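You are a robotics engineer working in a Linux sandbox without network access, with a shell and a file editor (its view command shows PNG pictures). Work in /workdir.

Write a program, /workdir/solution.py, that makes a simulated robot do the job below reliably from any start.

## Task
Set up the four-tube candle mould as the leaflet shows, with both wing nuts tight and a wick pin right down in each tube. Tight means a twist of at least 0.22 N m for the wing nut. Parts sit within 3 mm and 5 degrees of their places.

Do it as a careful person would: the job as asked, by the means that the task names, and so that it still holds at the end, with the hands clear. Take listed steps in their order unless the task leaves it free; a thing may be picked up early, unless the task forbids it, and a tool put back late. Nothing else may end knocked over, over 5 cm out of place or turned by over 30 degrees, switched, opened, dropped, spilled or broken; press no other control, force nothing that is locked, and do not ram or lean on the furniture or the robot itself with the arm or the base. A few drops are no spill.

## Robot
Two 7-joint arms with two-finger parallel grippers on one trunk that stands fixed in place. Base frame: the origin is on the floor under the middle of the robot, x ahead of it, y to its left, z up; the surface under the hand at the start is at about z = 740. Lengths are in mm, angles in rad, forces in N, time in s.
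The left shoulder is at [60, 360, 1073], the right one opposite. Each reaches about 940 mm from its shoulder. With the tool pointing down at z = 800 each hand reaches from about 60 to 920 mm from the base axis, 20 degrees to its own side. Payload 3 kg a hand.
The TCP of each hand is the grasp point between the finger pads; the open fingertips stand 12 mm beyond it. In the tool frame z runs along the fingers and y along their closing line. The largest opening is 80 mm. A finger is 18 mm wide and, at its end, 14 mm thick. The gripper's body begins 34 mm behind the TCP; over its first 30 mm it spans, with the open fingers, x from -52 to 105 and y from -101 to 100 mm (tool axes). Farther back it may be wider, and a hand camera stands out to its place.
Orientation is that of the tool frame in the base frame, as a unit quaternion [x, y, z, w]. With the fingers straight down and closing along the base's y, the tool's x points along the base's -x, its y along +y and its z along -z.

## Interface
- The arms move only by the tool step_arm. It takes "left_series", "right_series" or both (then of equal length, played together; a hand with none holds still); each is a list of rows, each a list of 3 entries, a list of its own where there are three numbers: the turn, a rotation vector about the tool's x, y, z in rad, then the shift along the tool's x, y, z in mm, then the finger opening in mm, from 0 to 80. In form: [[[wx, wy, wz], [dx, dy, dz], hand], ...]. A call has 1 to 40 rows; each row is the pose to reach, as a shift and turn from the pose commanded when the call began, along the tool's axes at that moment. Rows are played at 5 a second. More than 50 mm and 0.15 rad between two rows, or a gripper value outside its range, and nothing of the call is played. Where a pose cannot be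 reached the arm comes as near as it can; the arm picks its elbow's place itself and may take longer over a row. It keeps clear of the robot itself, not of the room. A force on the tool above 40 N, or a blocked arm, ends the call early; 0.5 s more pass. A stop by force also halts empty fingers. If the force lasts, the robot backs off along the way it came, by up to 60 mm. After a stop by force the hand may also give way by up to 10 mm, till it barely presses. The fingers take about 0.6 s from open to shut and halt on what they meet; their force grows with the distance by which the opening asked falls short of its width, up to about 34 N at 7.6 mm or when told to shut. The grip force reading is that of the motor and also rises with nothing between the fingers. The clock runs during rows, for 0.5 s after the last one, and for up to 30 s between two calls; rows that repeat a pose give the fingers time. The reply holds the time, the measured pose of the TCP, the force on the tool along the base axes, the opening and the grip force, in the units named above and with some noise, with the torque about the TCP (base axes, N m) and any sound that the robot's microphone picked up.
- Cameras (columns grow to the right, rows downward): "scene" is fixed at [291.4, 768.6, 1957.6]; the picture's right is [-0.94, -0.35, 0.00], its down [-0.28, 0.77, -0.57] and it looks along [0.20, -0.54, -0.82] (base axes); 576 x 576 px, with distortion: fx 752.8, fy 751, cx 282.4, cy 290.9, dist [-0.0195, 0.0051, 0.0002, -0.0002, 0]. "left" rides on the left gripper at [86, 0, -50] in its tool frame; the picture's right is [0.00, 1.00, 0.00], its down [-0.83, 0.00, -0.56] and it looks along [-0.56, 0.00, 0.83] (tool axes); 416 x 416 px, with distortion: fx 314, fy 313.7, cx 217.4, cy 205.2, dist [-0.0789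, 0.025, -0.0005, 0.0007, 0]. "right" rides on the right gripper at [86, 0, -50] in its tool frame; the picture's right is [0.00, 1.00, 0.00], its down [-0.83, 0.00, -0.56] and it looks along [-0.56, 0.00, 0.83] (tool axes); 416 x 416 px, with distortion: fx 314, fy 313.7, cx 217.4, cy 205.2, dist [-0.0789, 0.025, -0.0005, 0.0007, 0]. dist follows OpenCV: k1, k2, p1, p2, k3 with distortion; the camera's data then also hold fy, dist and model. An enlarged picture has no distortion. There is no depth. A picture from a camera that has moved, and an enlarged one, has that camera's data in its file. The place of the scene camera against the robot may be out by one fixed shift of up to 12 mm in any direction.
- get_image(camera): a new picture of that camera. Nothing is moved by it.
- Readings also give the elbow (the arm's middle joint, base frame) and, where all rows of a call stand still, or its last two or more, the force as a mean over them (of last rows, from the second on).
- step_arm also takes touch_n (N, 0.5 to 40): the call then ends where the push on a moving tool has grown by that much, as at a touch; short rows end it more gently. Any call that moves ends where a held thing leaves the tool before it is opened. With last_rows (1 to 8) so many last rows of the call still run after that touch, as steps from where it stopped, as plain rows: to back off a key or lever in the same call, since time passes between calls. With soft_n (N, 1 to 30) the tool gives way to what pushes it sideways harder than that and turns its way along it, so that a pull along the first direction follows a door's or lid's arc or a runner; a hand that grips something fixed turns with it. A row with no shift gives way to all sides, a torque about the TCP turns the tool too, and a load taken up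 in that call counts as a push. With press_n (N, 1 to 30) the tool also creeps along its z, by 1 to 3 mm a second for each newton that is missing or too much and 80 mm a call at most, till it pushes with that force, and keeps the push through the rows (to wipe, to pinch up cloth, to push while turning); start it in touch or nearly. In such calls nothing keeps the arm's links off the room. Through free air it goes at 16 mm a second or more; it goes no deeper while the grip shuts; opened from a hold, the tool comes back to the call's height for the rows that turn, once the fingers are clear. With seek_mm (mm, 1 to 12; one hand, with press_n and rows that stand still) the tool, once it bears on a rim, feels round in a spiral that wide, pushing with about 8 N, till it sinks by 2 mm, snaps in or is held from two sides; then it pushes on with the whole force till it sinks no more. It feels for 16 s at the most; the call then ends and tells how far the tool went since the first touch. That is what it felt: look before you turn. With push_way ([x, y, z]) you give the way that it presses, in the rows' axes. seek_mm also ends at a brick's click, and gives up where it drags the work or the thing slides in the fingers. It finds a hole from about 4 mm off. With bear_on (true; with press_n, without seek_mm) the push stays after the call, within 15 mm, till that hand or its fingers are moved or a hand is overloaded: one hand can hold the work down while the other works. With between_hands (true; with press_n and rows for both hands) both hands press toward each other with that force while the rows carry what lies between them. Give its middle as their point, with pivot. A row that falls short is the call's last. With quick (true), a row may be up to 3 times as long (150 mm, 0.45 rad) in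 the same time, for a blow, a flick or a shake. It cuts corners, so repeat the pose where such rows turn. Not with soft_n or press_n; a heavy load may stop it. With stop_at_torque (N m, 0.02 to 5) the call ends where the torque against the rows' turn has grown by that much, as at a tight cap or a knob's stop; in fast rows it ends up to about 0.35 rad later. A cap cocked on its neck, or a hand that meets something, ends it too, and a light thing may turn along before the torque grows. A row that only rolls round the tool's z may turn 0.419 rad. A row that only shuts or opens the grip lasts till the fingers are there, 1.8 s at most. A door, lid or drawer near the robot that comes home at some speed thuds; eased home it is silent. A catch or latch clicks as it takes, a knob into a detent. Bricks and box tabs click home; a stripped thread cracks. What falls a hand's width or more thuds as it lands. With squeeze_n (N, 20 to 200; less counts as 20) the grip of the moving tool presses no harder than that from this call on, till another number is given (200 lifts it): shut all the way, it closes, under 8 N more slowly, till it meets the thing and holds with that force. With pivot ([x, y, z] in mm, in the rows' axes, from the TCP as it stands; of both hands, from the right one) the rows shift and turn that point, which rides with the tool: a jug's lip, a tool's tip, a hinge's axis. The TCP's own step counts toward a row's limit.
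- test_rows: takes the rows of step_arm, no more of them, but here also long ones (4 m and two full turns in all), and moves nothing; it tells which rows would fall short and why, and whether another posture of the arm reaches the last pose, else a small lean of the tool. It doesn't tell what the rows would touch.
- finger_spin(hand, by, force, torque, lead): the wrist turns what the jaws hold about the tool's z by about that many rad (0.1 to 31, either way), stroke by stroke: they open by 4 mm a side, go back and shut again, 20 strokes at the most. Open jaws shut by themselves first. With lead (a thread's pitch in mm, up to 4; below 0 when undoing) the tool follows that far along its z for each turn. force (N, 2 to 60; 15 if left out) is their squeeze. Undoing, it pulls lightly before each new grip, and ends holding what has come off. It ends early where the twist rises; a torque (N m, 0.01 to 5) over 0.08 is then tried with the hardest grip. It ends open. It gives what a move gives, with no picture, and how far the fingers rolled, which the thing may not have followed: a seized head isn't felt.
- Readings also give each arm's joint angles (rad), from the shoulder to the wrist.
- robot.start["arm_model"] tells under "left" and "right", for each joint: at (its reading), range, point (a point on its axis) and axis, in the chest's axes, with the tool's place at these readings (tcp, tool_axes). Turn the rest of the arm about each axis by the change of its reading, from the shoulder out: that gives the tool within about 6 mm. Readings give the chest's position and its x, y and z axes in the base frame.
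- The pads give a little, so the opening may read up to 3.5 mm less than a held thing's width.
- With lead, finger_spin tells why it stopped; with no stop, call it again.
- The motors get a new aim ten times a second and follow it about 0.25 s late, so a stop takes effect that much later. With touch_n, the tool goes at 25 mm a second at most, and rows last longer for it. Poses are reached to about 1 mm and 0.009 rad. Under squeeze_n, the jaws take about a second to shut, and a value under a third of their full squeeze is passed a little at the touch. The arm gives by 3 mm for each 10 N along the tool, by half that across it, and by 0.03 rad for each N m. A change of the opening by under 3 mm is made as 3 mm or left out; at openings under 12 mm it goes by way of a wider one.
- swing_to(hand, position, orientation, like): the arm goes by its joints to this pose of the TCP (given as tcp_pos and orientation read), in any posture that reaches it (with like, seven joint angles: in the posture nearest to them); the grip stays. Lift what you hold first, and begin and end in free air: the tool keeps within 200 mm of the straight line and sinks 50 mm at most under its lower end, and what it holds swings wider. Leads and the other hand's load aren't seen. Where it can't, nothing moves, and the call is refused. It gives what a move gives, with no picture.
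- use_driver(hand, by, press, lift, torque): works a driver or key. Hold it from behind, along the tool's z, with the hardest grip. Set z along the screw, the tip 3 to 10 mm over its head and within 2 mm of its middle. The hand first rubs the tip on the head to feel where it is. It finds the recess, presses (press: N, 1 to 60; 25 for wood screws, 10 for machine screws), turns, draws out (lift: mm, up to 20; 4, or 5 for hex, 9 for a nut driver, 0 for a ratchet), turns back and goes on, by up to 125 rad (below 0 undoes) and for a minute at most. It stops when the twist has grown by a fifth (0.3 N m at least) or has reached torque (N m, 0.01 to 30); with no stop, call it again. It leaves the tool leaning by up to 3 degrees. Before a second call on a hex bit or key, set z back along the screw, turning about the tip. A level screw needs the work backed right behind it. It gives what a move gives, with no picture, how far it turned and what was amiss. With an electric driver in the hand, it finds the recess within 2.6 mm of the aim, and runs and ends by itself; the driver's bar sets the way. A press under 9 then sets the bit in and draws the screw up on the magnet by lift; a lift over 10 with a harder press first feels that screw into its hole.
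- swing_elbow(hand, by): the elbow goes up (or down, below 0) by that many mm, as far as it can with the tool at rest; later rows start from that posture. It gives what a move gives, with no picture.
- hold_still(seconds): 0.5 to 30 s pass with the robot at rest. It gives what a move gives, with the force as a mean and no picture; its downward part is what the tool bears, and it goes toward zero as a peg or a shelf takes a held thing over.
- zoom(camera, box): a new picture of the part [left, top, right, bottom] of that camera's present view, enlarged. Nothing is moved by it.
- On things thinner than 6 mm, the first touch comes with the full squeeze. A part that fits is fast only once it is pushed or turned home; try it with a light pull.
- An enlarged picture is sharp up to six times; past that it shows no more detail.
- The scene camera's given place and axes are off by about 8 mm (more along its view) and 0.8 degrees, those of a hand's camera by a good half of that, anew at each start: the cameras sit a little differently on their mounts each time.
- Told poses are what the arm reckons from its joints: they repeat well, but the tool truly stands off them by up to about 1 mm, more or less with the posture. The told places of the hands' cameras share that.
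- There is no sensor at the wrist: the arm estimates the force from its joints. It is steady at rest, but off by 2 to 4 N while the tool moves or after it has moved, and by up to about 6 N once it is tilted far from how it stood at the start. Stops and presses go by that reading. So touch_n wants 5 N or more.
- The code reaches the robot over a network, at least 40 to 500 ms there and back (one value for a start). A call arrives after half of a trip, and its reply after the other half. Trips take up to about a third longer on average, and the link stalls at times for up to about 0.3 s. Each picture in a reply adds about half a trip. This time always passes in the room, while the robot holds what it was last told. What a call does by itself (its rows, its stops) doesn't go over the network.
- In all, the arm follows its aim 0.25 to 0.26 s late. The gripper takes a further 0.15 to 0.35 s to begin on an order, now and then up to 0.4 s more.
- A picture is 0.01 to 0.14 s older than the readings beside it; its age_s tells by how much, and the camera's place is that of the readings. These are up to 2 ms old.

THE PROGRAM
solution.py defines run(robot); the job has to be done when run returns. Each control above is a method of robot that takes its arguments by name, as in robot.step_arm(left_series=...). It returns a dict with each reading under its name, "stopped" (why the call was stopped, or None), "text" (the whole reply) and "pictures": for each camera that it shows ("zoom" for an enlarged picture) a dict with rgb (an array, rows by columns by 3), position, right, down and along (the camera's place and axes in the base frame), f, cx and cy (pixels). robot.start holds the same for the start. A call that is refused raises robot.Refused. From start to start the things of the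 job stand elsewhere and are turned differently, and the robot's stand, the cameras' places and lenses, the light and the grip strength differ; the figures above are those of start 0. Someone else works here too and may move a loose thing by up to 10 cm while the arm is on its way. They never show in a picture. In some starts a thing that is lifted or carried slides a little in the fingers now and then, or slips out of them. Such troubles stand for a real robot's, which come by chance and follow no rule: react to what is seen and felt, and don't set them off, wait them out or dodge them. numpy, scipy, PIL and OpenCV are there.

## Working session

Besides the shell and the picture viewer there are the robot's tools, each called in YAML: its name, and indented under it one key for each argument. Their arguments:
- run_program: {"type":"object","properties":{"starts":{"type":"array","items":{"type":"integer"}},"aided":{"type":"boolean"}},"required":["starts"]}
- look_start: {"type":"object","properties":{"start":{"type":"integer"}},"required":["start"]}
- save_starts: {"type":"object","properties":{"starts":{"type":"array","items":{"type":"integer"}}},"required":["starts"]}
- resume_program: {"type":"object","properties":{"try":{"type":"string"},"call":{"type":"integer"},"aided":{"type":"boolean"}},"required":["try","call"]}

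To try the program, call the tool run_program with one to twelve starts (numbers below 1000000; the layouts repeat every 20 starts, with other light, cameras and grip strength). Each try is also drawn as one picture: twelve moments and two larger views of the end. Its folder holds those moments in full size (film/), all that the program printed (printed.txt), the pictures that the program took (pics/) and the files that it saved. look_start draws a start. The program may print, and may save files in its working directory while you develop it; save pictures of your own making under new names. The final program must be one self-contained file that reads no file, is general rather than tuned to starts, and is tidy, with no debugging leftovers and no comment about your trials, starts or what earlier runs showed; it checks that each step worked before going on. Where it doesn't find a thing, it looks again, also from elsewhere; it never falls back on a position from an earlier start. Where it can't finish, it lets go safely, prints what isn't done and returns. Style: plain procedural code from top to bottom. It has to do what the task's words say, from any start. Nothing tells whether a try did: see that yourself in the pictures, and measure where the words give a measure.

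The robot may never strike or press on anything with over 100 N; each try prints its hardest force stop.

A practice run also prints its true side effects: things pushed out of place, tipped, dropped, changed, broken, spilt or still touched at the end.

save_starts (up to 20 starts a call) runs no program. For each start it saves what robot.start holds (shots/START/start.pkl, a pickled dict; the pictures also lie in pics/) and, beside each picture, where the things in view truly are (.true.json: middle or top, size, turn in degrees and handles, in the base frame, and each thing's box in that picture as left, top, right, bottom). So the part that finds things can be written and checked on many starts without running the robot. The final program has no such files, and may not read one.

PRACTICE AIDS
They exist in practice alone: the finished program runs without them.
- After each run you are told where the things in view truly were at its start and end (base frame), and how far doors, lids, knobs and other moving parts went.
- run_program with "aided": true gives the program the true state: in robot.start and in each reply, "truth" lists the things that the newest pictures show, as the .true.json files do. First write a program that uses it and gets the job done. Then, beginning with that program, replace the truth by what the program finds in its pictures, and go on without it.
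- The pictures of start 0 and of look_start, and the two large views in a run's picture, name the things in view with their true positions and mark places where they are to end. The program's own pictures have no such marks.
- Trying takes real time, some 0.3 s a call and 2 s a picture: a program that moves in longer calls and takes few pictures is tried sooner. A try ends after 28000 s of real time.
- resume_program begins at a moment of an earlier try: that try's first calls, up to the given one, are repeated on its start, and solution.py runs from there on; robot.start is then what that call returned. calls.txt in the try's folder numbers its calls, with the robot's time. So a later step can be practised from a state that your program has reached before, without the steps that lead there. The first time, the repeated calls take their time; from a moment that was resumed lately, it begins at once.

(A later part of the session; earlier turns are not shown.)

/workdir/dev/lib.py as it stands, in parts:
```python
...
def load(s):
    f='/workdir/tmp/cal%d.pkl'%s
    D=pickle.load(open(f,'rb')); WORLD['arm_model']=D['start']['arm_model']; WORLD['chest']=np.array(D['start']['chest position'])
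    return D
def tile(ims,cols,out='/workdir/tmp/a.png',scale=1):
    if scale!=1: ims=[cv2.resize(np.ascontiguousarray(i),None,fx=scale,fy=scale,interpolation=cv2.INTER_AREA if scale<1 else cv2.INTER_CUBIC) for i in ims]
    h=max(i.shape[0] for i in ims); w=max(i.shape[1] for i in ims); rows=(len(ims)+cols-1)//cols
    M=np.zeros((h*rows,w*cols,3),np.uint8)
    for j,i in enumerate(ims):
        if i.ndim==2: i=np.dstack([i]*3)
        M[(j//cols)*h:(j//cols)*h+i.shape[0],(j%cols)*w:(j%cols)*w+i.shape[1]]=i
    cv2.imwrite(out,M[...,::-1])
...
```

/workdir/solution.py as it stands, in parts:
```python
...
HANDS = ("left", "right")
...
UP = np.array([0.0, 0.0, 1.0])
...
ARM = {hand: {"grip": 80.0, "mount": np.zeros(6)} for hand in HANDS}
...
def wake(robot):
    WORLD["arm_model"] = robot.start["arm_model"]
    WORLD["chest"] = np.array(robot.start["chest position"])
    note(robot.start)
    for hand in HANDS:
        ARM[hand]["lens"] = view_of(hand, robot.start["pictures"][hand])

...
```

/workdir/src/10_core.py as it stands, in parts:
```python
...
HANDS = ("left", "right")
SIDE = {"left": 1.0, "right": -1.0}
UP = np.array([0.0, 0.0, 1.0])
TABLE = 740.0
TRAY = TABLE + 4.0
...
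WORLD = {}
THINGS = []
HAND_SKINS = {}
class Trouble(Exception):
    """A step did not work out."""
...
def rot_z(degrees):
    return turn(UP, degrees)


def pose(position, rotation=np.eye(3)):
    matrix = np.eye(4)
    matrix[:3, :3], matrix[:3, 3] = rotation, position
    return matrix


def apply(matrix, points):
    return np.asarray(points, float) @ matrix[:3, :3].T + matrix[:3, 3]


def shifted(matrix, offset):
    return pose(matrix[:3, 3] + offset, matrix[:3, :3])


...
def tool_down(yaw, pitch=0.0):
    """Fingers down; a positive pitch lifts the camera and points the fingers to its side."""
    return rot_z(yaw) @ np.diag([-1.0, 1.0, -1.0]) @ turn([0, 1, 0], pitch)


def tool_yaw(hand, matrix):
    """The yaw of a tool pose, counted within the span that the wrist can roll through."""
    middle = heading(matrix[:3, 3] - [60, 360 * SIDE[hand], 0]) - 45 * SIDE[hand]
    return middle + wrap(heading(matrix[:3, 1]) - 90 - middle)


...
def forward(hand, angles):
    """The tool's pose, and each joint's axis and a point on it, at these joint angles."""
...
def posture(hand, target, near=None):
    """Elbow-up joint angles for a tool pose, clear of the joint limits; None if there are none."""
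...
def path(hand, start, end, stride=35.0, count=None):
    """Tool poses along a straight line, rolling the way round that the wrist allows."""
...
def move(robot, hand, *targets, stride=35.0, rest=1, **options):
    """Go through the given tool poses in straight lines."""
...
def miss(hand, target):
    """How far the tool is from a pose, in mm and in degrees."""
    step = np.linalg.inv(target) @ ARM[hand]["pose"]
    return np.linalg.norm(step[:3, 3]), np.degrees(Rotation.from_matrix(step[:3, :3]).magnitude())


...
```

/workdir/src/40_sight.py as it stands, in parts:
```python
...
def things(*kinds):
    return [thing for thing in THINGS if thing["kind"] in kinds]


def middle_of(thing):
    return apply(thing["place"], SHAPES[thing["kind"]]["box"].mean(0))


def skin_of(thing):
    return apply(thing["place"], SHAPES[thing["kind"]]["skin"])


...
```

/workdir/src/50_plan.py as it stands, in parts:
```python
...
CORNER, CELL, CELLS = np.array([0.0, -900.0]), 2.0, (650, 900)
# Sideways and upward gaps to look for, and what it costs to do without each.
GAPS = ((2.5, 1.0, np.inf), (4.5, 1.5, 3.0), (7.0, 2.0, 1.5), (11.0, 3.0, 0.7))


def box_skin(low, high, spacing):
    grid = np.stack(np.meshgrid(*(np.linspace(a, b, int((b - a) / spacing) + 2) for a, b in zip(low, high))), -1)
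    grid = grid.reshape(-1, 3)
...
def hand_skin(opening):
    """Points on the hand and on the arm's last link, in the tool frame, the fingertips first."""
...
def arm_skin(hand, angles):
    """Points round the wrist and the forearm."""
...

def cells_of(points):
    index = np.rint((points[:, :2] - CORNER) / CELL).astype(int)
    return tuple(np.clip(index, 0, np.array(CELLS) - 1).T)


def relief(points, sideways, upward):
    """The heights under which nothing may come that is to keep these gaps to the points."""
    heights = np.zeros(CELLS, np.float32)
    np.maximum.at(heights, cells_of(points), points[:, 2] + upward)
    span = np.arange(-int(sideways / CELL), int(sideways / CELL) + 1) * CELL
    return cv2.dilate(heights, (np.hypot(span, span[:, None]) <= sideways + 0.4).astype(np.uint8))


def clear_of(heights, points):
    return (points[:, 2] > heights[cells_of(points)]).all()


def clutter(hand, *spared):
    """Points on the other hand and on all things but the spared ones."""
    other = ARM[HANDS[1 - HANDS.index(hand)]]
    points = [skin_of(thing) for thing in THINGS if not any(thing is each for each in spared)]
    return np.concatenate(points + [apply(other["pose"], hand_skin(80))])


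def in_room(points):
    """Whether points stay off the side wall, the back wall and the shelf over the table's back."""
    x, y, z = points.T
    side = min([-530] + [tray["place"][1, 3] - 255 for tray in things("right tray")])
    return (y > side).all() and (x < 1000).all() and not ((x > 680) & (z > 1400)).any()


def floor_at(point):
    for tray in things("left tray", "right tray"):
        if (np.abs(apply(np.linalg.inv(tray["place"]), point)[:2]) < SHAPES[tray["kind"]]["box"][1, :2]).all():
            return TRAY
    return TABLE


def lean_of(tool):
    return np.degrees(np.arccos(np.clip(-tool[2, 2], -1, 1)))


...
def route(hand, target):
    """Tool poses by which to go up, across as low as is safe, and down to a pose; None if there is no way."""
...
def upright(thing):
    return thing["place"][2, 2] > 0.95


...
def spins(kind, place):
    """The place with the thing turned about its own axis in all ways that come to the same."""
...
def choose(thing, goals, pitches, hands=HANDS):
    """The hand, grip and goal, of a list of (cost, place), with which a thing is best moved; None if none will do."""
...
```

```bash
cd /workdir && cat > dev/t_plan.py <<'EOF'
import sys; sys.path.insert(0,'dev')
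from lib import *
from multiprocessing import Pool
cv2.setNumThreads(1)
PARK={'left':pose([330,600,1100],tool_down(30)),'right':pose([330,-380,1120],tool_down(-10))}
def sethand(h,T,grip=80):
    ARM[h].update(pose=T,grip=grip,opening=grip,angles=posture(h,T))
    if ARM[h]['held']: ARM[h]['held']['place']=T@ARM[h]['hold']
def one(s):
    D=load(s); THINGS[:]=pickle.load(open('tmp/things%d.pkl'%s,'rb')); o=[]; t0=time.time()
    for h in HANDS: ARM[h]['held']=None; sethand(h,PARK[h])
    F=things('frame')[0]['place']
    steps=[('former',x,8,0,(0,12,-12,24,-24,34,-34)) for x in (-78,78,-26,26)]+[('tube',x,26,0,(0,15,-15,30,-30)) for x in (-78,78,-26,26)]+[('trough',0,128.5,0,(0,15,-15))]+[('spacer',x,137.7,0,(0,15,-15)) for x in STUDS]+[('nut',x,155,0,(0,)) for x in STUDS]+[('pin',x,137.7,90,(0,15,-15)) for x in SLOTS]
    for kind,x,z,yaw,pitches in steps:
        free=[t for t in things(kind) if not t.get('set')]
        th=max(free,key=lambda t:upright(t)*1000+middle_of(t)[0]*-0.1)
        goal=F@pose([x,0,z],rot_z(yaw))
        if not upright(th): th['place']=goal; th['set']=1; o.append(kind+':lying'); continue
        goals=[(0,p) for p in spins('tube' if kind=='nut' else kind,goal)]
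        t=time.time(); P=choose(th,goals,pitches,hands=('left',) if kind in('former','tube') else ('right',))
        if P is None: th['place']=goal; th['set']=1; o.append(kind+':NONE'); continue
        h=P['hand']; T0=P['start']@P['grip']; T1=P['goal']@P['grip']
        txt='%s:%.1f/%d'%(kind[:2],P['cost'],lean_of(T0))
        ARM[h]['grip']=P['opening']
        if route(h,shifted(T0,45*UP)) is None: txt+='(R0)'
        th['place']=P['start']; ARM[h].update(held=th,hold=np.linalg.inv(P['grip'])); sethand(h,shifted(T0,(130 if kind=='pin' else 45)*UP),int(HOLDS[kind][0]))
        if route(h,shifted(T1,(140 if kind=='pin' else 45)*UP)) is None: txt+='(R1)'
        sethand(h,T1); ARM[h]['held']=None; th['set']=1; sethand(h,shifted(T1,70*UP))
        if kind=='tube' and x==26: sethand(h,PARK[h])
        o.append(txt)
    print(s,'%.0fs'%(time.time()-t0),' '.join(o),flush=True)
with Pool(2) as p: p.map(one,eval(sys.argv[1]),1)
EOF
export OMP_NUM_THREADS=1 OPENBLAS_NUM_THREADS=1; timeout 550 python3 dev/t_plan.py "range(20)"
```

```text
1 7s fo:2.0/11 fo:3.0/12 fo:0.6/0 fo:0.8/0 tu:0.2/0 tu:0.3/0 tu:0.1/0 tu:0.1/0 tr:1.3/0 sp:5.1/15 sp:5.5/15 nut:NONE nut:lying pi:0.7/1 pi:0.7/2 pi:0.5/0 pin:lying
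0 9s fo:2.1/12 fo:2.2/12 fo:2.9/12 fo:5.6/23 tu:0.1/0 tu:0.3/0 tu:0.1/0 tu:0.1/0 tr:0.8/0 spacer:NONE sp:5.5/15 nu:0.5/0 nut:NONE pi:0.5/0 pi:0.4/0 pi:0.6/1 pin:lying
2 10s fo:3.3/12 fo:2.5/12 fo:1.6/0 fo:2.6/12 tu:0.6/0 tu:0.1/0 tu:0.0/0 tu:0.0/0 tr:2.3/0 spacer:NONE sp:4.4/15 nut:NONE nut:NONE pi:1.2/1 pi:1.0/0 pi:0.9/1 pin:lying
3 9s fo:2.4/12 fo:2.0/12 fo:0.5/0 fo:1.4/0 tu:0.4/0 tu:0.1/0 tu:0.0/0 tu:0.0/0 tr:0.9/0 spacer:NONE sp:1.4/0 nut:NONE nut:lying pi:1.0/0 pi:0.7/0 pi:0.6/1 pin:lying
4 12s fo:4.4/23 fo:2.4/12 fo:1.1/0 fo:2.8/0 tu:0.7/0 tu:0.2/0 tu:0.1/0 tu:0.1/0 tr:1.1/0 spacer:NONE sp:4.7/15 nut:NONE nut:lying pi:1.3/0 pi:1.1/0 pi:1.0/1 pi:0.7/0
5 12s fo:4.3/23 fo:2.6/12 fo:3.2/0 fo:6.0/0 tu:0.7/0 tu:0.3/0 tu:0.1/0 tu:0.1/0 tr:2.0/0 spacer:NONE sp:4.4/14 nut:NONE nut:lying pi:1.3/0 pi:1.0/0 pi:0.8/1 pi:0.6/1
7 10s fo:2.3/11 fo:2.3/12 fo:0.6/0 fo:6.0/0 tu:0.2/0 tu:0.1/0 tu:0.1/0 tu:0.1/0 tr:1.9/0 sp:4.6/15 sp:5.6/15 nu:1.0/0 nut:NONE pi:1.0/0 pi:0.6/0 pi:0.5/0 pin:lying
6 10s fo:2.8/12 fo:3.1/12 fo:1.7/0 fo:0.8/0 tu:0.6/0 tu:0.1/0 tu:0.0/0 tu:0.1/0 tr:1.1/0 sp:4.6/15 spacer:NONE nut:NONE nut:lying pi:1.2/0 pi:1.0/0 pi:0.7/0 pin:lying
9 7s fo:3.1/11 fo:2.0/12 fo:1.1/0 fo:5.8/23 tu:0.3/0 tu:0.0/0 tu:0.0/0 tu:0.0/0 tr:0.9/0 spacer:NONE sp:9.6/15 nu:0.7/0 nut:NONE pi:0.7/0 pi:0.6/0 pi:0.6/0 pin:lying
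8 13s fo:2.7/12 fo:3.1/12 fo:3.1/0 fo:1.1/0 tu:0.5/0 tu:0.1/0 tu:0.1/0 tu:0.1/0 tr:1.0/0 sp:6.4/15(R0)(R1) sp:4.5/15 nut:NONE nut:NONE pi:1.2/0 pi:1.0/0 pi:0.6/0 pin:lying
10 11s fo:2.6/12 fo:2.5/12 fo:1.2/0 fo:0.9/0 tu:0.4/0 tu:0.2/0 tu:0.1/0 tu:0.1/0 tr:1.9/0 sp:5.1/15 sp:6.2/15 nut:NONE nut:NONE pi:1.2/0 pi:0.9/0 pi:0.7/1 pin:lying
11 8s fo:4.6/12 fo:2.4/11 fo:0.8/0 fo:3.0/12 tu:0.2/0 tu:0.2/0 tu:0.2/0 tu:0.1/0 tr:0.8/0 spacer:NONE sp:14.6/15 nut:NONE nut:lying pi:0.8/0 pi:0.6/0 pi:0.4/0 pin:lying
12 8s fo:1.8/11 fo:2.1/12 fo:2.8/12 fo:0.5/0 tu:0.0/0 tu:0.4/0 tu:0.0/0 tu:0.0/0 tr:1.1/0 sp:6.3/15 spacer:NONE nu:1.8/0 nut:lying pi:0.5/0 pi:0.6/1 pi:3.0/14 pin:lying
13 9s fo:2.3/11 fo:2.1/12 fo:2.5/11 fo:2.6/12 tu:0.3/0 tu:0.0/0 tu:0.0/0 tu:0.1/0 tr:0.9/0 spacer:NONE sp:11.3/15 nu:1.1/0 nut:NONE pi:0.7/0 pi:0.8/1 pi:0.6/1 pin:lying
14 11s former:NONE fo:2.5/11 fo:0.9/0 fo:1.7/0 tu:0.4/0 tu:0.1/0 tu:0.1/0 tu:0.1/0 tr:0.9/0 spacer:NONE sp:4.5/15 nut:NONE nut:NONE pi:1.3/0 pi:1.0/0 pi:0.8/1 pin:lying
15 12s fo:4.5/23 fo:2.5/12 fo:1.2/0 fo:1.7/0 tu:0.5/0 tu:0.3/0 tu:0.0/0 tu:0.1/0 tr:1.2/0 spacer:NONE spacer:NONE nut:lying nut:lying pi:1.3/0 pi:1.0/0 pi:0.8/1 pin:lying
16 7s fo:2.4/12 fo:5.4/12 fo:0.8/0 fo:5.8/0 tu:0.4/0 tu:0.1/0 tu:0.1/0 tu:0.1/0 tr:6.5/15 sp:6.4/14 sp:5.2/15 nu:0.8/0 nut:NONE pi:0.9/0 pi:0.7/1 pi:0.5/0 pi:0.6/0
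17 7s fo:7.4/12 fo:2.3/12 fo:0.8/0 fo:4.5/12 tu:0.2/0 tu:0.1/0 tu:0.1/0 tu:0.1/0 tr:2.1/0 spacer:NONE sp:6.2/15 nu:1.1/0 nut:NONE pi:0.9/0 pi:0.6/0 pi:0.6/1 pin:lying
18 8s fo:2.6/11 fo:3.9/23 fo:8.1/12 former:NONE tu:0.3/0 tu:0.0/0 tu:0.0/0 tu:0.0/0 tr:0.9/0 sp:7.7/14 sp:6.2/15 nu:1.0/0 nut:NONE pi:1.0/0 pi:0.8/1 pi:0.6/0 pi:0.7/1
19 6s fo:2.3/12 fo:1.9/12 fo:1.2/0 fo:0.4/0 tu:0.3/0 tu:0.0/0 tu:0.0/0 tu:0.1/0 tr:0.9/0 spacer:NONE sp:7.4/15 nut:NONE nut:lying pi:0.8/1 pi:0.8/1 pi:0.6/0 pin:lying
```

```bash
cd /workdir && cat > tmp/t.py <<'EOF'
import sys; sys.path.insert(0,'dev')
from lib import *
ims=[]
for s in range(20):
    THINGS[:]=pickle.load(open('tmp/things%d.pkl'%s,'rb'))
    im=np.full((450,400,3),255,np.uint8)
    col={'right tray':(200,230,230),'block':(220,190,120),'trough':(170,170,170),'frame':(90,140,90),'leaflet':(200,200,255),'pin':(0,0,0),'spacer':(255,0,0),'nut':(190,130,0)}
    c=things('right tray')[0]['place'][:3,3]
    for k in col:
        for t in things(k):
            p=skin_of(t)
            u=np.rint(np.c_[-(p[:,1]-c[1])*0.8+230,-(p[:,0]-c[0])*0.8+290]).astype(int)
            u=u[(u>=0).all(1)&(u<[400,450]).all(1)]
            im[u[:,1],u[:,0]]=col[k]
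    cv2.putText(im,'%d (%d,%d)'%(s,c[0],c[1]),(5,440),0,0.6,(0,0,255),1)
    ims.append(im)
tile(ims,5,scale=0.9)
EOF
python3 tmp/t.py
```

```text
(no output)
```

View /workdir/tmp/a.png

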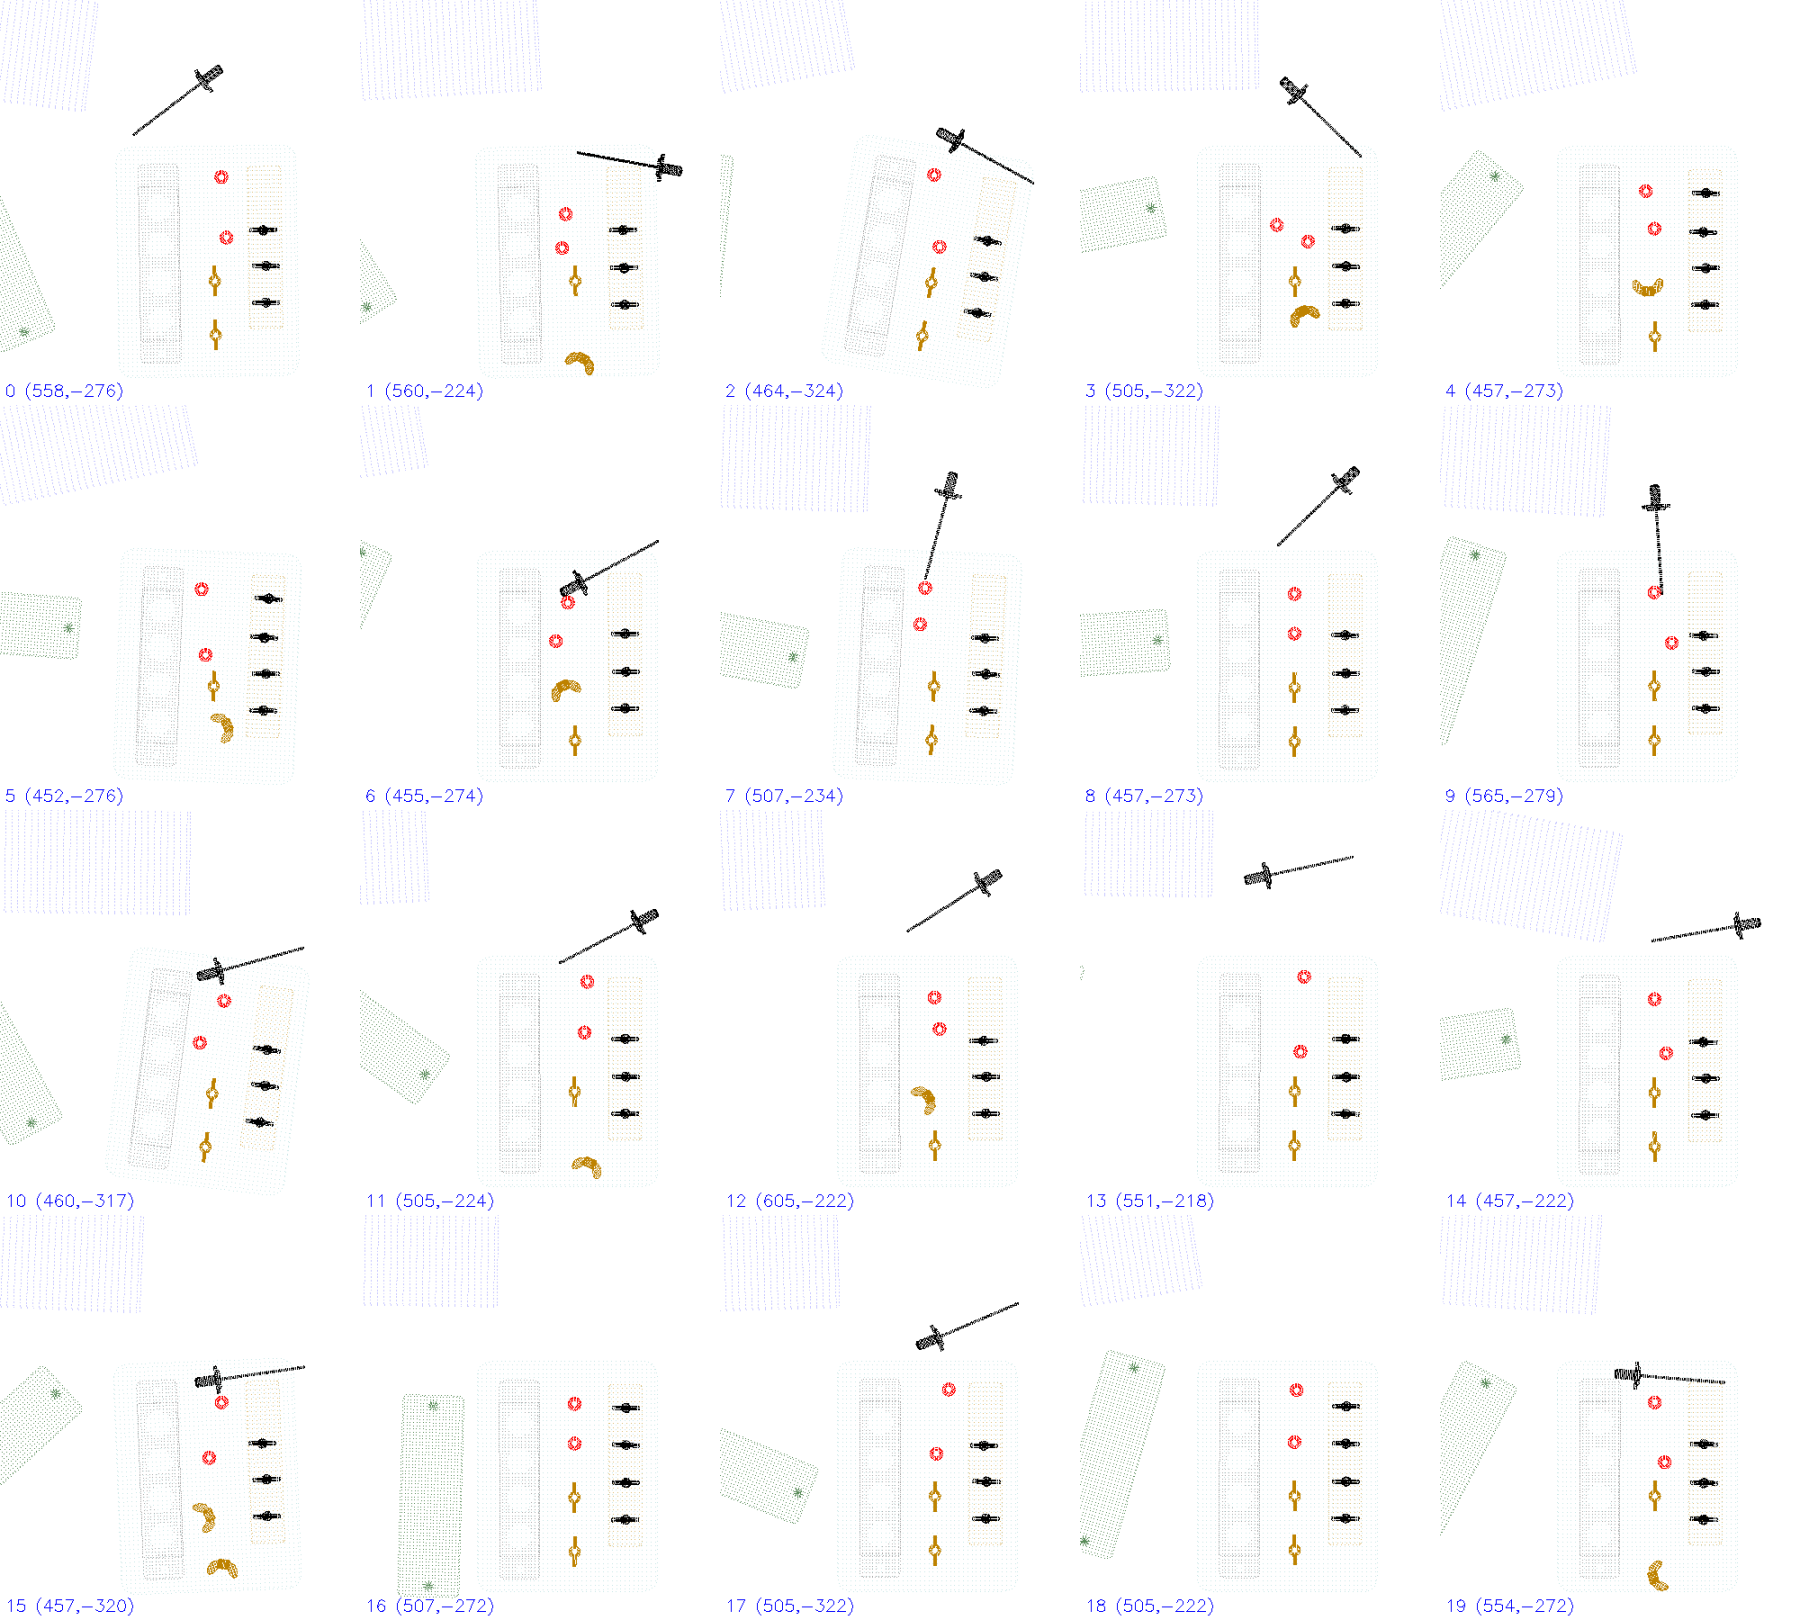

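```bash
cd /workdir && python3 - <<'EOF'
import re
p='src/50_plan.py'
s=open(p).read()
head=s[:s.index('def cells_of')]
new=head+'''def cells_of(points):
    index = np.rint((points[:, :2] - CORNER) / CELL).astype(int)
    return tuple(np.clip(index, 0, np.array(CELLS) - 1).T)


def relief(points, sideways, upward):
    """The heights under which nothing may come that is to keep these gaps to the points."""
    heights = np.zeros(CELLS, np.float32)
    np.maximum.at(heights, cells_of(points), points[:, 2] + upward)
    span = np.arange(-int(sideways / CELL), int(sideways / CELL) + 1) * CELL
    return cv2.dilate(heights, (np.hypot(span, span[:, None]) <= sideways + 0.4).astype(np.uint8))


def clear_of(heights, points):
    return (points[:, 2] > heights[cells_of(points)]).all()


def clutter(*spared):
    """Points on all things but the spared ones."""
    return np.concatenate([skin_of(thing) for thing in THINGS if not any(thing is each for each in spared)])


def surroundings(*spared):
    points = clutter(*spared)
    return {"points": points[points[:, 2] > TRAY + 1],
            "reliefs": [relief(points, sideways, upward) for sideways, upward, _ in GAPS]}


def in_room(points):
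    """Whether points stay off the side wall, the back wall and the shelf over the table's back."""
    x, y, z = points.T
    side = min([-530] + [tray["place"][1, 3] - 255 for tray in things("right tray")])
    return (y > side).all() and (x < 1000).all() and not ((x > 680) & (z > 1400)).any()


def floor_at(point):
    for tray in things("left tray", "right tray"):
        if (np.abs(apply(np.linalg.inv(tray["place"]), point)[:2]) < SHAPES[tray["kind"]]["box"][1, :2]).all():
            return TRAY
    return TABLE


def lean_of(tool):
    return np.degrees(np.arccos(np.clip(-tool[2, 2], -1, 1)))


def gap_cost(tool, slanted, opening, around):
    """What it costs that the hand passes close to things, coming from straight above or along its fingers."""
    if slanted:
        if (opening, "reliefs") not in HAND_SKINS:
            HAND_SKINS[opening, "reliefs"] = [relief(hand_skin(opening) + ASIDE, *gaps[:2]) for gaps in GAPS]
        reliefs, points = HAND_SKINS[opening, "reliefs"], apply(np.linalg.inv(tool), around["points"]) + ASIDE
    else:
        reliefs, points = around["reliefs"], apply(tool, hand_skin(opening))
    cells = cells_of(points)
    return sum(price for heights, (_, _, price) in zip(reliefs, GAPS) if (points[:, 2] <= heights[cells]).any())


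def way_out(tool, slanted):
    return -tool[:3, 2] if slanted else UP


def pose_cost(hand, tool, slanted, opening, around, bound):
    """How awkward it is to come to a tool pose; infinite if that cannot be, or costs over the bound."""
    cost = lean_of(tool) / 20 + 8 * abs(tool[2, 1]) + slanted
    if cost >= bound:
        return np.inf
    points = apply(tool, hand_skin(opening))
    floor = np.where(hand_skin(opening)[:, 2] > -9, floor_at(tool[:3, 3]) + 0.8, TRAY + 3)
    if (points[:, 2] < floor).any() or not in_room(points):
        return np.inf
    cost += gap_cost(tool, slanted, opening, around)
    angles = posture(hand, tool) if cost < bound else None
    if angles is None or posture(hand, shifted(tool, RUN_IN * way_out(tool, slanted)), angles) is None:
        return np.inf
    arm = arm_skin(hand, angles)
    if not (clear_of(around["reliefs"][-1], arm) and in_room(arm) and arm[:, 2].min() > TRAY + 25):
        return np.inf
    limits = np.array(WORLD["arm_model"][hand]["range"])
    spare = np.minimum(angles - limits[:, 0], limits[:, 1] - angles)
    return cost + 2 * np.maximum(0.5 - spare, 0).sum() + 0.15 * abs(angles[6]) + 2 * max(1.1 - angles[3], 0)


def way_is_free(hand, poses, heights, skin):
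    """Whether the arm can follow tool poses with itself and the given points in the tool frame above a relief."""
    angles = ARM[hand]["angles"]
    for tool in poses:
        points = apply(tool, skin)
        if not (clear_of(heights, points) and in_room(points) and points[:, 2].min() > TRAY + 12):
            return False
    for tool in poses[::2] + poses[-1:]:
        angles = posture(hand, tool, angles)
        if angles is None or not (clear_of(heights, arm_skin(hand, angles)) and in_room(arm_skin(hand, angles))):
            return False
    return True


def route(hand, target):
    """Tool poses by which to go up, across as low as is safe, and down to a pose; None if there is no way."""
    start, held = ARM[hand]["pose"], ARM[hand]["held"]
    skin = np.concatenate([hand_skin(60)] + ([apply(np.linalg.inv(start), skin_of(held))] if held else []))
    points = np.concatenate([clutter(held), apply(ARM[OTHER[hand]]["pose"], hand_skin(80))])
    for gap in (18, 10):
        heights = relief(points, gap, gap)
        for detour in (False, True):
            for level in np.arange(max(start[2, 3], target[2, 3]), 1200, 20):
                corners = [shifted(tool, (level - tool[2, 3]) * UP) for tool in (start, target)]
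                if detour:
                    middle = path(hand, *corners, count=2)[0]
                    middle[:2, 3] = 470, 0.5 * middle[1, 3] + 100 * SIDE[hand]
                    corners.insert(1, middle)
                poses = corners[:1] + [tool for pair in zip(corners, corners[1:]) for tool in path(hand, *pair, 14)]
                if way_is_free(hand, poses, heights, skin):
                    return corners + [target]
    return None


def go(robot, hand, *targets, stride=30.0):
    """Go through tool poses in free air, and make sure of getting there."""
    stopped = move(robot, hand, *targets, stride=stride, rest=2)
    if stopped or miss(hand, targets[-1])[0] > 6 or miss(hand, targets[-1])[1] > 3:
        raise Trouble("the %s hand did not get through (%s)" % (hand, stopped or "out of reach"))


def travel(robot, hand, target, opening=None):
    """Take a hand to a pose over all that stands in between, setting its fingers on the way."""
    corners = route(hand, target)
    if corners is None:
        raise Trouble("no free way for the %s hand" % hand)
    if opening is not None and opening != ARM[hand]["grip"]:
        go(robot, hand, corners.pop(0))
        ARM[hand]["grip"] = opening
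    go(robot, hand, *corners)


def park(robot, hand):
    if miss(hand, PARK[hand])[0] > 20:
        travel(robot, hand, PARK[hand])


# ---------------------------------------------------------------- choosing grips

def hold(width, spots, gaps, yaw=90, cost=0.0):
    """A way to hold a thing: its width there, the points (x, height) between the fingers, how far behind such a
    point the tool may stay, and the tool's yaw against the thing."""
    return {"width": width, "spots": spots, "gaps": gaps, "yaw": yaw, "cost": cost}


HOLDS = {"former": hold(40.0, [(0, 14)], (6.5, 8.0, 9.5)),
         "tube": hold(34.0, [(0, 98)], (0.0, 5.0)),
         "trough": hold(56.0, [(x, 14) for x in (0, -10, 10, -20, 20, -30, 30)], (0.0, 4.0), yaw=0),
         "spacer": hold(18.0, [(0, 10)], (3.5, 5.0, 6.5)),
         "nut": hold(41.2, [(0, 16)], (1.0, 4.0, 6.0, 7.5)),
         "pin": hold(13.0, [(0, 23)], (6.0, 7.5, 9.0))}
TURNED = ("former", "tube", "spacer")


def upright(thing):
    return thing["place"][2, 2] > 0.95


def grips(kind, pitches):
    """Tool poses in a thing's frame by which it may be held, each with a small cost and the width between the pads."""
    way = HOLDS[kind]
    return [(abs(x) / 20 + 0.3 * k, pose([x, 0, height], tool_down(way["yaw"], pitch)) @ pose(-gap * UP), way["width"])
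            for pitch in pitches for x, height in way["spots"] for k, gap in enumerate(way["gaps"])]


def spins(kind, place):
    """The place with the thing turned about its own axis in all ways that come to the same."""
    angles = range(0, 360, 15) if kind in TURNED else (0, 180)
    if abs(place[2, 2]) < 0.7:
        level = np.degrees(np.arctan(-place[2, 0] / place[2, 1]))
        angles = [share * level + angle for share in ((0, 0.5, 1) if kind == "nut" else (1,)) for angle in (0, 180)]
    return [place @ pose([0, 0, 0], rot_z(angle)) for angle in angles]


def cheapest(hand, options, grip, opening, around, bound):
    """Of a list of (cost, place, slanted), the one at which a grip is easiest, with its whole cost."""
    best = (np.inf, None, False)
    for extra, place, slanted in options:
        cost = extra + pose_cost(hand, place @ grip, slanted, opening, around, min(bound, best[0]) - extra)
        best = (cost, place, slanted) if cost < best[0] else best
    return best


def choose(thing, goals, holds, bound=25.0):
    """The hand, the grip and the goal, of a list of (cost, place), with which a thing is best moved; None if none do."""
    kind, around, best = thing["kind"], surroundings(thing), None
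    slants = (False,) if kind == "pin" and upright(thing) else (False, True)
    starts = [(0.0, place, slanted) for slanted in slants for place in spins(kind, thing["place"])]
    goals = [(cost, place, False) for cost, place in goals]
    for hand in sorted(HANDS, key=lambda hand: -SIDE[hand] * thing["place"][1, 3]):
        crossing = max(-SIDE[hand] * thing["place"][1, 3], 0) / 40
        for extra, grip, width in holds:
            putting, goal, _ = cheapest(hand, goals, grip, int(width) + 8, around, bound - extra - crossing)
            for tightness, opening in enumerate((int(width) + 14, int(width) + 8)):
                cost = crossing + extra + putting + tightness
                taking, start, slanted = cheapest(hand, starts, grip, opening, around, bound - cost)
                if cost + taking < bound:
                    bound = cost + taking
                    best = {"cost": bound, "thing": thing, "hand": hand, "grip": grip, "width": width,
                            "opening": opening, "start": start, "slanted": slanted, "goal": goal}
    return best
'''
new=new.replace("(11.0, 3.0, 0.7))\n","(11.0, 3.0, 0.7))\nASIDE = np.array([650.0, 0.0, 1000.0])\nRUN_IN = 90.0\nPARK = {\"left\": pose([330, 600, 1100], tool_down(30)), \"right\": pose([330, -380, 1120], tool_down(-10))}\n")
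open(p,'w').write(new)
p='src/10_core.py'
s=open(p).read()
s=s.replace('SIDE = {"left": 1.0, "right": -1.0}\n','OTHER = {"left": "right", "right": "left"}\nSIDE = {"left": 1.0, "right": -1.0}\n')
open(p,'w').write(s)
EOF
cat > dev/t_plan.py <<'EOF'
import sys; sys.path.insert(0,'dev')
from lib import *
from multiprocessing import Pool
cv2.setNumThreads(1)
def sethand(h,T,grip=80):
    ARM[h].update(pose=T,grip=grip,opening=grip,angles=posture(h,T))
    if ARM[h]['held']: ARM[h]['held']['place']=T@ARM[h]['hold']
def one(s):
    D=load(s); THINGS[:]=pickle.load(open('tmp/things%d.pkl'%s,'rb')); o=[]; t0=time.time()
    for h in HANDS: ARM[h]['held']=None; sethand(h,PARK[h])
    F=things('frame')[0]['place']
    PP=(0,10,-10,16,-16,22,-22,30,40)
    steps=[('former',x,8,0,PP) for x in (-78,78,-26,26)]+[('tube',x,26,0,(0,15,-15,30,-30)) for x in (-78,78,-26,26)]+[('trough',0,128.5,0,(0,15,-15))]+[('spacer',x,137.7,0,PP) for x in STUDS]+[('nut',x,155,0,PP) for x in STUDS]+[('pin',x,137.7,90,(0,15,-15)) for x in SLOTS]
    for kind,x,z,yaw,pitches in steps:
        free=[t for t in things(kind) if not t.get('set')]
        goal=F@pose([x,0,z],rot_z(yaw))
        goals=[(0,p) for p in spins('tube' if kind=='nut' else kind,goal)]
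        P=None
        for th in free:
            if upright(th): P=choose(th,goals,grips(kind,pitches),P['cost'] if P else 25) or P
        if P is None: th=max(free,key=upright); o.append(kind[:2]+(':NONE' if upright(th) else ':ly')); th['place']=goal; th['set']=1; continue
        th=P['thing']; h=P['hand']; T0=P['start']@P['grip']; T1=P['goal']@P['grip']; sethand(OTHER[h],PARK[OTHER[h]])
        txt='%s%s%.1f/%d%s'%(kind[:2],h[0].upper(),P['cost'],lean_of(T0),'s'*P['slanted'])
        way=way_out(T0,P['slanted']); out=RUN_IN if P['slanted'] else 45
        if route(h,shifted(T0,out*way)) is None: txt+='(R0)'
        th['place']=P['start']; ARM[h].update(held=th,hold=np.linalg.inv(P['grip'])); sethand(h,shifted(T0,(60 if kind=='pin' else out)*way))
        if route(h,shifted(T1,(140 if kind=='pin' else 45)*UP)) is None: txt+='(R1)'
        sethand(h,T1); ARM[h]['held']=None; th['set']=1; sethand(h,shifted(T1,50*UP))
        o.append(txt)
    print(s,'%.0fs'%(time.time()-t0),' '.join(o),flush=True)
with Pool(2) as p: p.map(one,eval(sys.argv[1]),1)
EOF
export OMP_NUM_THREADS=1 OPENBLAS_NUM_THREADS=1; timeout 570 python3 dev/t_plan.py "[0,2,3,5,8,9,14,18]"
```

```text
0 27s foL1.9/9 foL2.1/9 foL2.7/9 foL5.2/9s tuL0.1/0 tuL0.3/0 tuL0.1/0 tuL0.1/0 trR0.8/0 spR4.4/9 spR7.3/15s nuR0.5/0 nuL9.2/9 piR0.4/0 piR0.5/0 piR0.6/1 pi:ly
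2 40s foL3.0/15 foL3.0/9 foL1.6/0 foL2.4/9 tuL0.3/0 tuL0.0/0 tuL0.1/0 tuL0.3/0 trR2.3/0s spR2.4/9 spR12.8/21s(R0)(R1) nuR3.2/15 nuL10.3/15(R0)(R1) piR0.9/1 piR1.0/0 piR1.3/1 pi:ly
3 20s foL2.0/10 foL1.8/9 foL1.0/0 foL1.4/0 tuL0.3/0 tuL0.1/0 tuL0.1/0 tuL0.0/0 trR0.9/0 spR1.4/0 spL16.8/21s nu:NONE nu:ly piR0.6/1 piR0.7/0 piR0.9/0 pi:ly
5 31s foL3.0/15 foL2.9/15 foL3.2/0 foL6.0/21 tuL0.4/0 tuL0.1/0 tuL0.4/0 tuL0.3/0 trR2.0/0s spR3.6/9 spR6.8/21s nuL14.3/10(R0)(R1) nu:ly piR0.6/1 piR0.8/1 piR1.0/0 piR1.2/0
8 41s foL2.2/9 foL2.9/15 foL2.9/9 foL3.0/9 tuL0.4/0 tuL0.1/0 tuL0.1/0 tuL0.3/0 trR1.0/0 spR3.8/9 spR5.6/9 nuR2.5/15 nuL9.1/15(R0)(R1) piR0.6/0 piR1.0/0 piR1.2/0 pi:ly
9 35s foL2.1/9 foL2.0/9 foL1.1/0 foL6.9/21 tuL0.3/0 tuL0.0/0 tuL0.0/0 tuL0.1/0 trR0.9/0 spR7.7/21 spR11.9/15s nuR0.7/0 nuL9.0/15 piR0.6/0 piR0.6/0 piR0.7/0 pi:ly
14 51s foL2.2/9 foL2.5/9 foL2.4/9 foR8.0/0 tuL0.3/0 tuL0.1/0 tuL0.1/0 tuL0.1/0 trR0.9/0 spR3.7/9 spL12.9/15s nuR1.9/9(R0) nuL7.9/15 piR0.8/1 piR1.0/0 piR1.3/0 pi:ly
18 39s foL2.4/9 foL4.4/22 foL6.6/0s foL7.6/15 tuL0.3/0 tuL0.0/0 tuL0.0/0 tuL0.0/0 trR0.9/0 spR5.6/9 spR6.5/15 nuR1.0/0 nuL7.8/15 piR0.6/0 piR0.7/1 piR0.8/1 piR1.0/0
```

```bash
cd /workdir && cat > tmp/t.py <<'EOF'
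import sys; sys.path.insert(0,'dev')
from lib import *
for s in (0,8):
    D=load(s); THINGS[:]=[t for t in pickle.load(open('tmp/things%d.pkl'%s,'rb')) if t['kind'] not in ('trough','spacer')]
    th=min(things('nut'),key=lambda t:t['place'][0,3]); A=surroundings(th); print(th['place'][:3,3])
    for pl in spins('nut',th['place']):
      for pitch in (0,-10,-16,-22,30):
        g=grips('nut',(pitch,))[2][1]; T=pl@g; a=posture('right',T)
        o='yaw %4.0f pitch %d gap %s %s'%(tool_yaw('right',T),pitch,gap_cost(T,False,55,A),gap_cost(T,True,55,A))
        if a is not None:
            arm=arm_skin('right',a); o+=' up %s clear %s room %s %s'%(posture('right',shifted(T,90*UP),a) is not None,clear_of(A['reliefs'][-1],arm),in_room(arm),a)
        print(o)
print(WORLD['arm_model']['right']['range'])
EOF
python3 tmp/t.py
```

```text
[ 456.15 -287.84  744.22]
yaw   91 pitch 0 gap 0 0 up True clear True room True [ 0.18  0.34  0.    2.67  0.    0.13 -1.41]
yaw   91 pitch -10 gap inf inf up True clear True room True [ 0.09  0.35  0.14  2.63  0.75  0.18 -2.11]
yaw   91 pitch -16 gap inf inf up True clear True room True [ 0.07  0.35  0.14  2.6   1.    0.27 -2.37]
yaw   91 pitch -22 gap inf inf up True clear True room True [ 0.05  0.35  0.12  2.57  1.13  0.38 -2.53]
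yaw   91 pitch 30 gap 0 0 up True clear True room True [ 0.36  0.39 -0.07  2.5  -0.91  0.62 -0.45]
yaw  -89 pitch 0 gap 0 0 up True clear True room True [0.18 0.34 0.   2.67 0.   0.13 1.73]
yaw  -89 pitch -10 gap 0 0 up False clear True room True [ 0.61  0.37 -0.37  2.65 -0.19  0.2   2.  ]
yaw  -89 pitch -16 gap 0 0
yaw  -89 pitch -22 gap 0 0
yaw  -89 pitch 30 gap inf inf up True clear True room True [-0.01  0.37  0.1   2.54  1.22  0.52  0.47]
[ 353.49 -283.88  743.34]
yaw   89 pitch 0 gap 0 0.7
yaw   89 pitch -10 gap inf inf up False clear True room True [ 0.29  0.26  0.13  2.8   1.48  0.13 -2.61]
yaw   89 pitch -16 gap inf inf up False clear True room True [ 0.26  0.24  0.09  2.8   1.56  0.24 -2.76]
yaw   89 pitch -22 gap inf inf up False clear True room True [ 0.19  0.24  0.08  2.8   1.57  0.35 -2.85]
yaw   89 pitch 30 gap 0 0.7 up True clear True room True [ 0.42  0.26 -0.04  2.75 -0.98  0.58 -0.23]
yaw  -91 pitch 0 gap 0 0.7
yaw  -91 pitch -10 gap 0 0.7 up False clear True room True [ 0.99  0.29 -0.59  2.93 -0.    0.04  2.  ]
yaw  -91 pitch -16 gap 0 0.7
yaw  -91 pitch -22 gap 0 0.7
yaw  -91 pitch 30 gap inf inf up True clear True room True [0.1  0.24 0.06 2.79 1.55 0.5  0.21]
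[[-2.86234, 2.86234], [-1.72788, 1.72788], [-2.86234, 2.86234], [0.10472, 3.03687], [-2.86234, 2.86234], [-0.57596, 3.12414], [-3.64774, 2.07694]]
```

```bash
cd /workdir && cat > tmp/t.py <<'EOF'
import sys; sys.path.insert(0,'dev')
from lib import *
for s in (0,8):
    D=load(s); THINGS[:]=[t for t in pickle.load(open('tmp/things%d.pkl'%s,'rb')) if t['kind'] not in ('trough','spacer')]
    th=min(things('nut'),key=lambda t:t['place'][0,3]); A=surroundings(th); print(th['place'][:3,3])
    g=grips('nut',(0,))[2][1]
    for pl in spins('nut',th['place']):
        T=pl@g; print(pose_cost('right',T,False,55,A,25)); a=posture('right',T)
        if a is not None: arm=arm_skin('right',a); print(arm.min(0),apply(T,hand_skin(55)).min(0),forward('right',a)[2])
    F=things('frame')[0]['place']
    for x in STUDS: print([round(pose_cost('right',p@g,False,49,A,25),1) for p in spins('tube',F@pose([x,0,155]))])
EOF
python3 tmp/t.py
```

```text
[ 456.15 -287.84  744.22]
0.484072819904803
[ 132.46 -434.98  904.14] [ 352.7  -398.18  754.22] [[  59.9  -360.1  1072.8 ]
 [  59.9  -360.1  1072.8 ]
 [ 163.77 -341.19 1370.63]
 [ 240.28 -327.16 1343.11]
 [ 369.   -303.72  972.75]
 [ 369.   -303.72  972.75]
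 [ 455.56 -287.86  865.67]]
0.8372157897559952
[ 132.48 -435.05  904.14] [ 352.7  -345.83  754.22] [[  59.9  -360.1  1072.8 ]
 [  59.9  -360.1  1072.8 ]
 [ 163.78 -341.22 1370.63]
 [ 240.3  -327.23 1343.1 ]
 [ 369.03 -303.84  972.75]
 [ 369.03 -303.84  972.75]
 [ 455.6  -288.02  865.67]]
[np.float64(0.2), np.float64(0.2), np.float64(0.3), np.float64(0.3), np.float64(0.3), np.float64(0.4), np.float64(0.4), np.float64(0.5), np.float64(0.9), inf, inf, inf, np.float64(0.9), np.float64(0.3), np.float64(0.2), np.float64(0.2), np.float64(0.1), np.float64(0.1), np.float64(0.0), np.float64(0.0), np.float64(0.0), np.float64(0.1), np.float64(0.1), np.float64(0.2)]
[np.float64(0.2), np.float64(0.2), np.float64(0.3), np.float64(0.3), np.float64(0.4), np.float64(0.4), np.float64(0.4), np.float64(0.6), np.float64(1.1), inf, inf, inf, np.float64(0.7), np.float64(0.2), np.float64(0.2), np.float64(0.1), np.float64(0.1), np.float64(0.1), np.float64(0.0), np.float64(0.0), np.float64(0.0), np.float64(0.1), np.float64(0.1), np.float64(0.2)]
[ 353.49 -283.88  743.34]
inf
inf
[np.float64(0.4), np.float64(0.4), np.float64(0.5), np.float64(1.1), inf, inf, inf, np.float64(0.7), np.float64(0.2), np.float64(0.2), np.float64(0.2), np.float64(0.1), np.float64(0.1), np.float64(0.0), np.float64(0.0), np.float64(0.0), np.float64(0.1), np.float64(0.1), np.float64(0.2), np.float64(0.2), np.float64(0.2), np.float64(0.3), np.float64(0.3), np.float64(0.4)]
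[np.float64(0.3), np.float64(0.4), np.float64(0.4), np.float64(0.5), np.float64(0.9), inf, inf, inf, np.float64(0.9), np.float64(0.3), np.float64(0.2), np.float64(0.2), np.float64(0.1), np.float64(0.1), np.float64(0.0), np.float64(0.0), np.float64(0.0), np.float64(0.1), np.float64(0.1), np.float64(0.2), np.float64(0.2), np.float64(0.2), np.float64(0.3), np.float64(0.3)]
```

```bash
cd /workdir && cat > dev/x_reach.py <<'EOF'
def run(robot):
    np.set_printoptions(precision=2,suppress=True,linewidth=200)
    wake(robot); h='right'
    def rows(poses):
        B=np.linalg.inv(ARM[h]['pose'])
        return [[Rotation.from_matrix((B@p)[:3,:3]).as_rotvec().tolist(),(B@p)[:3,3].tolist(),60.] for p in poses]
    for xy in ((353,-284),(430,-284),(530,-290)):
        for yaw,pitch in ((90,0),(-90,0),(-90,-6),(-90,-12),(-90,-22)):
            T=pose([*xy,765],tool_down(yaw,pitch)); H=shifted(T,200*UP)
            P=path(h,ARM[h]['pose'],H,count=8)+path(h,H,T,count=4)
            r=robot.test_rows(right_series=rows(P))
            print(xy,yaw,pitch,posture(h,T),r['text'][:300].replace('\n',' | '))
    print({k:v for k,v in r.items() if k!='text'})
    for xy,yaw,pitch in (((353,-284),90,0),((353,-284),-90,0),((430,-284),-90,-6),((430,-284),-90,-12),((530,-284),-90,-22),((530,-284),0,0)):
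        T=pose([*xy,945],tool_down(yaw,pitch))
        print(move(robot,h,T,rest=2),np.round(miss(h,T),1),ARM[h]['angles'],posture(h,T))
EOF
cat > dev/build.sh <<'EOF'
#!/bin/bash
cd /workdir; cat src/*.py > solution.py; for f in "$@"; do cat dev/$f.py >> solution.py; done; python3 -m py_compile solution.py && python3 -m pyflakes solution.py 2>/dev/null | head; wc -l solution.py
EOF
chmod +x dev/build.sh; dev/build.sh x_reach
```

```text
1024 solution.py
```

run_program:
  starts: [8]

```text
start 8: the program ran to its end; ended at 24 s after 22 calls; force stops 0; side effects: none; picture: runs/008_start8/film.png
truly, at the start (base frame, mm): mould frame middle [485.0, 32.0, 821.0], turned -86.0 degrees; tip former middle [343.0, 375.0, 759.0], turned -90.0 degrees; mould tube middle [511.0, 396.0, 799.0], turned 67.0 degrees; wick pin middle [396.0, -353.0, 826.0], turned -90.0 degrees; tip former middle [349.0, 247.0, 759.0], turned -35.0 degrees; mould tube middle [483.0, 290.0, 799.0], turned -90.0 degrees; wick pin middle [448.0, -354.0, 826.0], turned -90.0 degrees; tip former middle [431.0, 422.0, 759.0], turned -98.0 degrees; mould tube middle [572.0, 420.0, 799.0], turned 135.0 degrees; wick pin middle [500.0, -354.0, 826.0], turned -90.0 degrees; tip former middle [428.0, 321.0, 759.0], turned -4.0 degrees; mould tube middle [626.0, 279.0, 795.0], turned -19.0 degrees; wick pin middle [679.0, -315.0, 744.0], turned 44.0 degrees; pouring trough middle [453.0, -207.0, 756.0], turned 0.0 degrees; spacer middle [503.0, -283.0, 752.0], turned -90.0 degrees; spacer middle [558.0, -283.0, 752.0], turned -90.0 degrees
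truly, at the end (base frame, mm): mould frame middle [485.0, 32.0, 821.0], turned -86.0 degrees; tip former middle [343.0, 375.0, 759.0], turned -90.0 degrees; mould tube middle [511.0, 396.0, 799.0], turned 67.0 degrees; wick pin middle [396.0, -353.0, 826.0], turned -90.0 degrees; tip former middle [349.0, 247.0, 759.0], turned -35.0 degrees; mould tube middle [483.0, 290.0, 799.0], turned -90.0 degrees; wick pin middle [448.0, -354.0, 826.0], turned -90.0 degrees; tip former middle [431.0, 422.0, 759.0], turned -98.0 degrees; mould tube middle [572.0, 420.0, 799.0], turned 135.0 degrees; wick pin middle [500.0, -354.0, 826.0], turned -90.0 degrees; tip former middle [428.0, 321.0, 759.0], turned -4.0 degrees; mould tube middle [626.0, 279.0, 795.0], turned -19.0 degrees; wick pin middle [679.0, -315.0, 744.0], turned 44.0 degrees; pouring trough middle [453.0, -207.0, 756.0], turned 0.0 degrees; spacer middle [503.0, -283.0, 752.0], turned -90.0 degrees; spacer middle [558.0, -283.0, 752.0], turned -90.0 degrees
(353, -284) 90 0 None every row is in reach
(353, -284) -90 0 None every row is in reach
(353, -284) -90 -6 [ 0.72  0.25 -0.41  2.95 -0.11 -0.01  2.  ] every row is in reach
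(353, -284) -90 -12 [ 1.1   0.31 -0.67  2.93  0.02  0.06  2.  ] every row is in reach
(353, -284) -90 -22 None every row is in reach
(430, -284) 90 0 [ 0.2   0.31  0.    2.75  0.    0.08 -1.37] every row is in reach
(430, -284) -90 0 [0.2  0.31 0.   2.75 0.   0.08 1.77] every row is in reach
(430, -284) -90 -6 [ 0.47  0.32 -0.25  2.73 -0.2   0.13  2.  ] every row is in reach
(430, -284) -90 -12 [ 0.83  0.37 -0.52  2.71 -0.1   0.18  2.  ] every row is in reach
(430, -284) -90 -22 None every row is in reach
(530, -290) 90 0 [ 0.15  0.44  0.    2.44  0.    0.25 -1.42] every row is in reach
(530, -290) -90 0 [0.15 0.44 0.   2.44 0.   0.25 1.72] every row is in reach
(530, -290) -90 -6 [ 0.19  0.45 -0.04  2.42 -0.29  0.3   2.  ] every row is in reach
(530, -290) -90 -12 None every row is in reach
(530, -290) -90 -22 None every row is in reach
{'stopped': None, 'every row is in reach': '', 'pictures': {}}
None [0.2 0.3] [ 0.37 -0.58 -0.14  2.99 -0.12  0.73 -1.23] None
None [0.6 0.1] [-0.17 -0.64  0.52  2.97  0.43  0.79  1.52] None
None [0.4 0.3] [-0.39 -0.36  0.67  2.75  0.18  0.71  1.67] [ 0.23 -0.29 -0.    2.75 -0.16  0.71  1.92]
None [0.8 0.3] [-0.44 -0.37  0.75  2.73  0.06  0.74  1.79] None
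None [1.3 0.2] [-1.53 -0.16  1.79  2.39 -0.28  0.84  2.02] None
None [0.1 0.3] [-0.79 -0.03  0.95  2.45  0.04  0.71  0.13] [ 0.16 -0.02  0.    2.46  0.    0.71  0.16]
```

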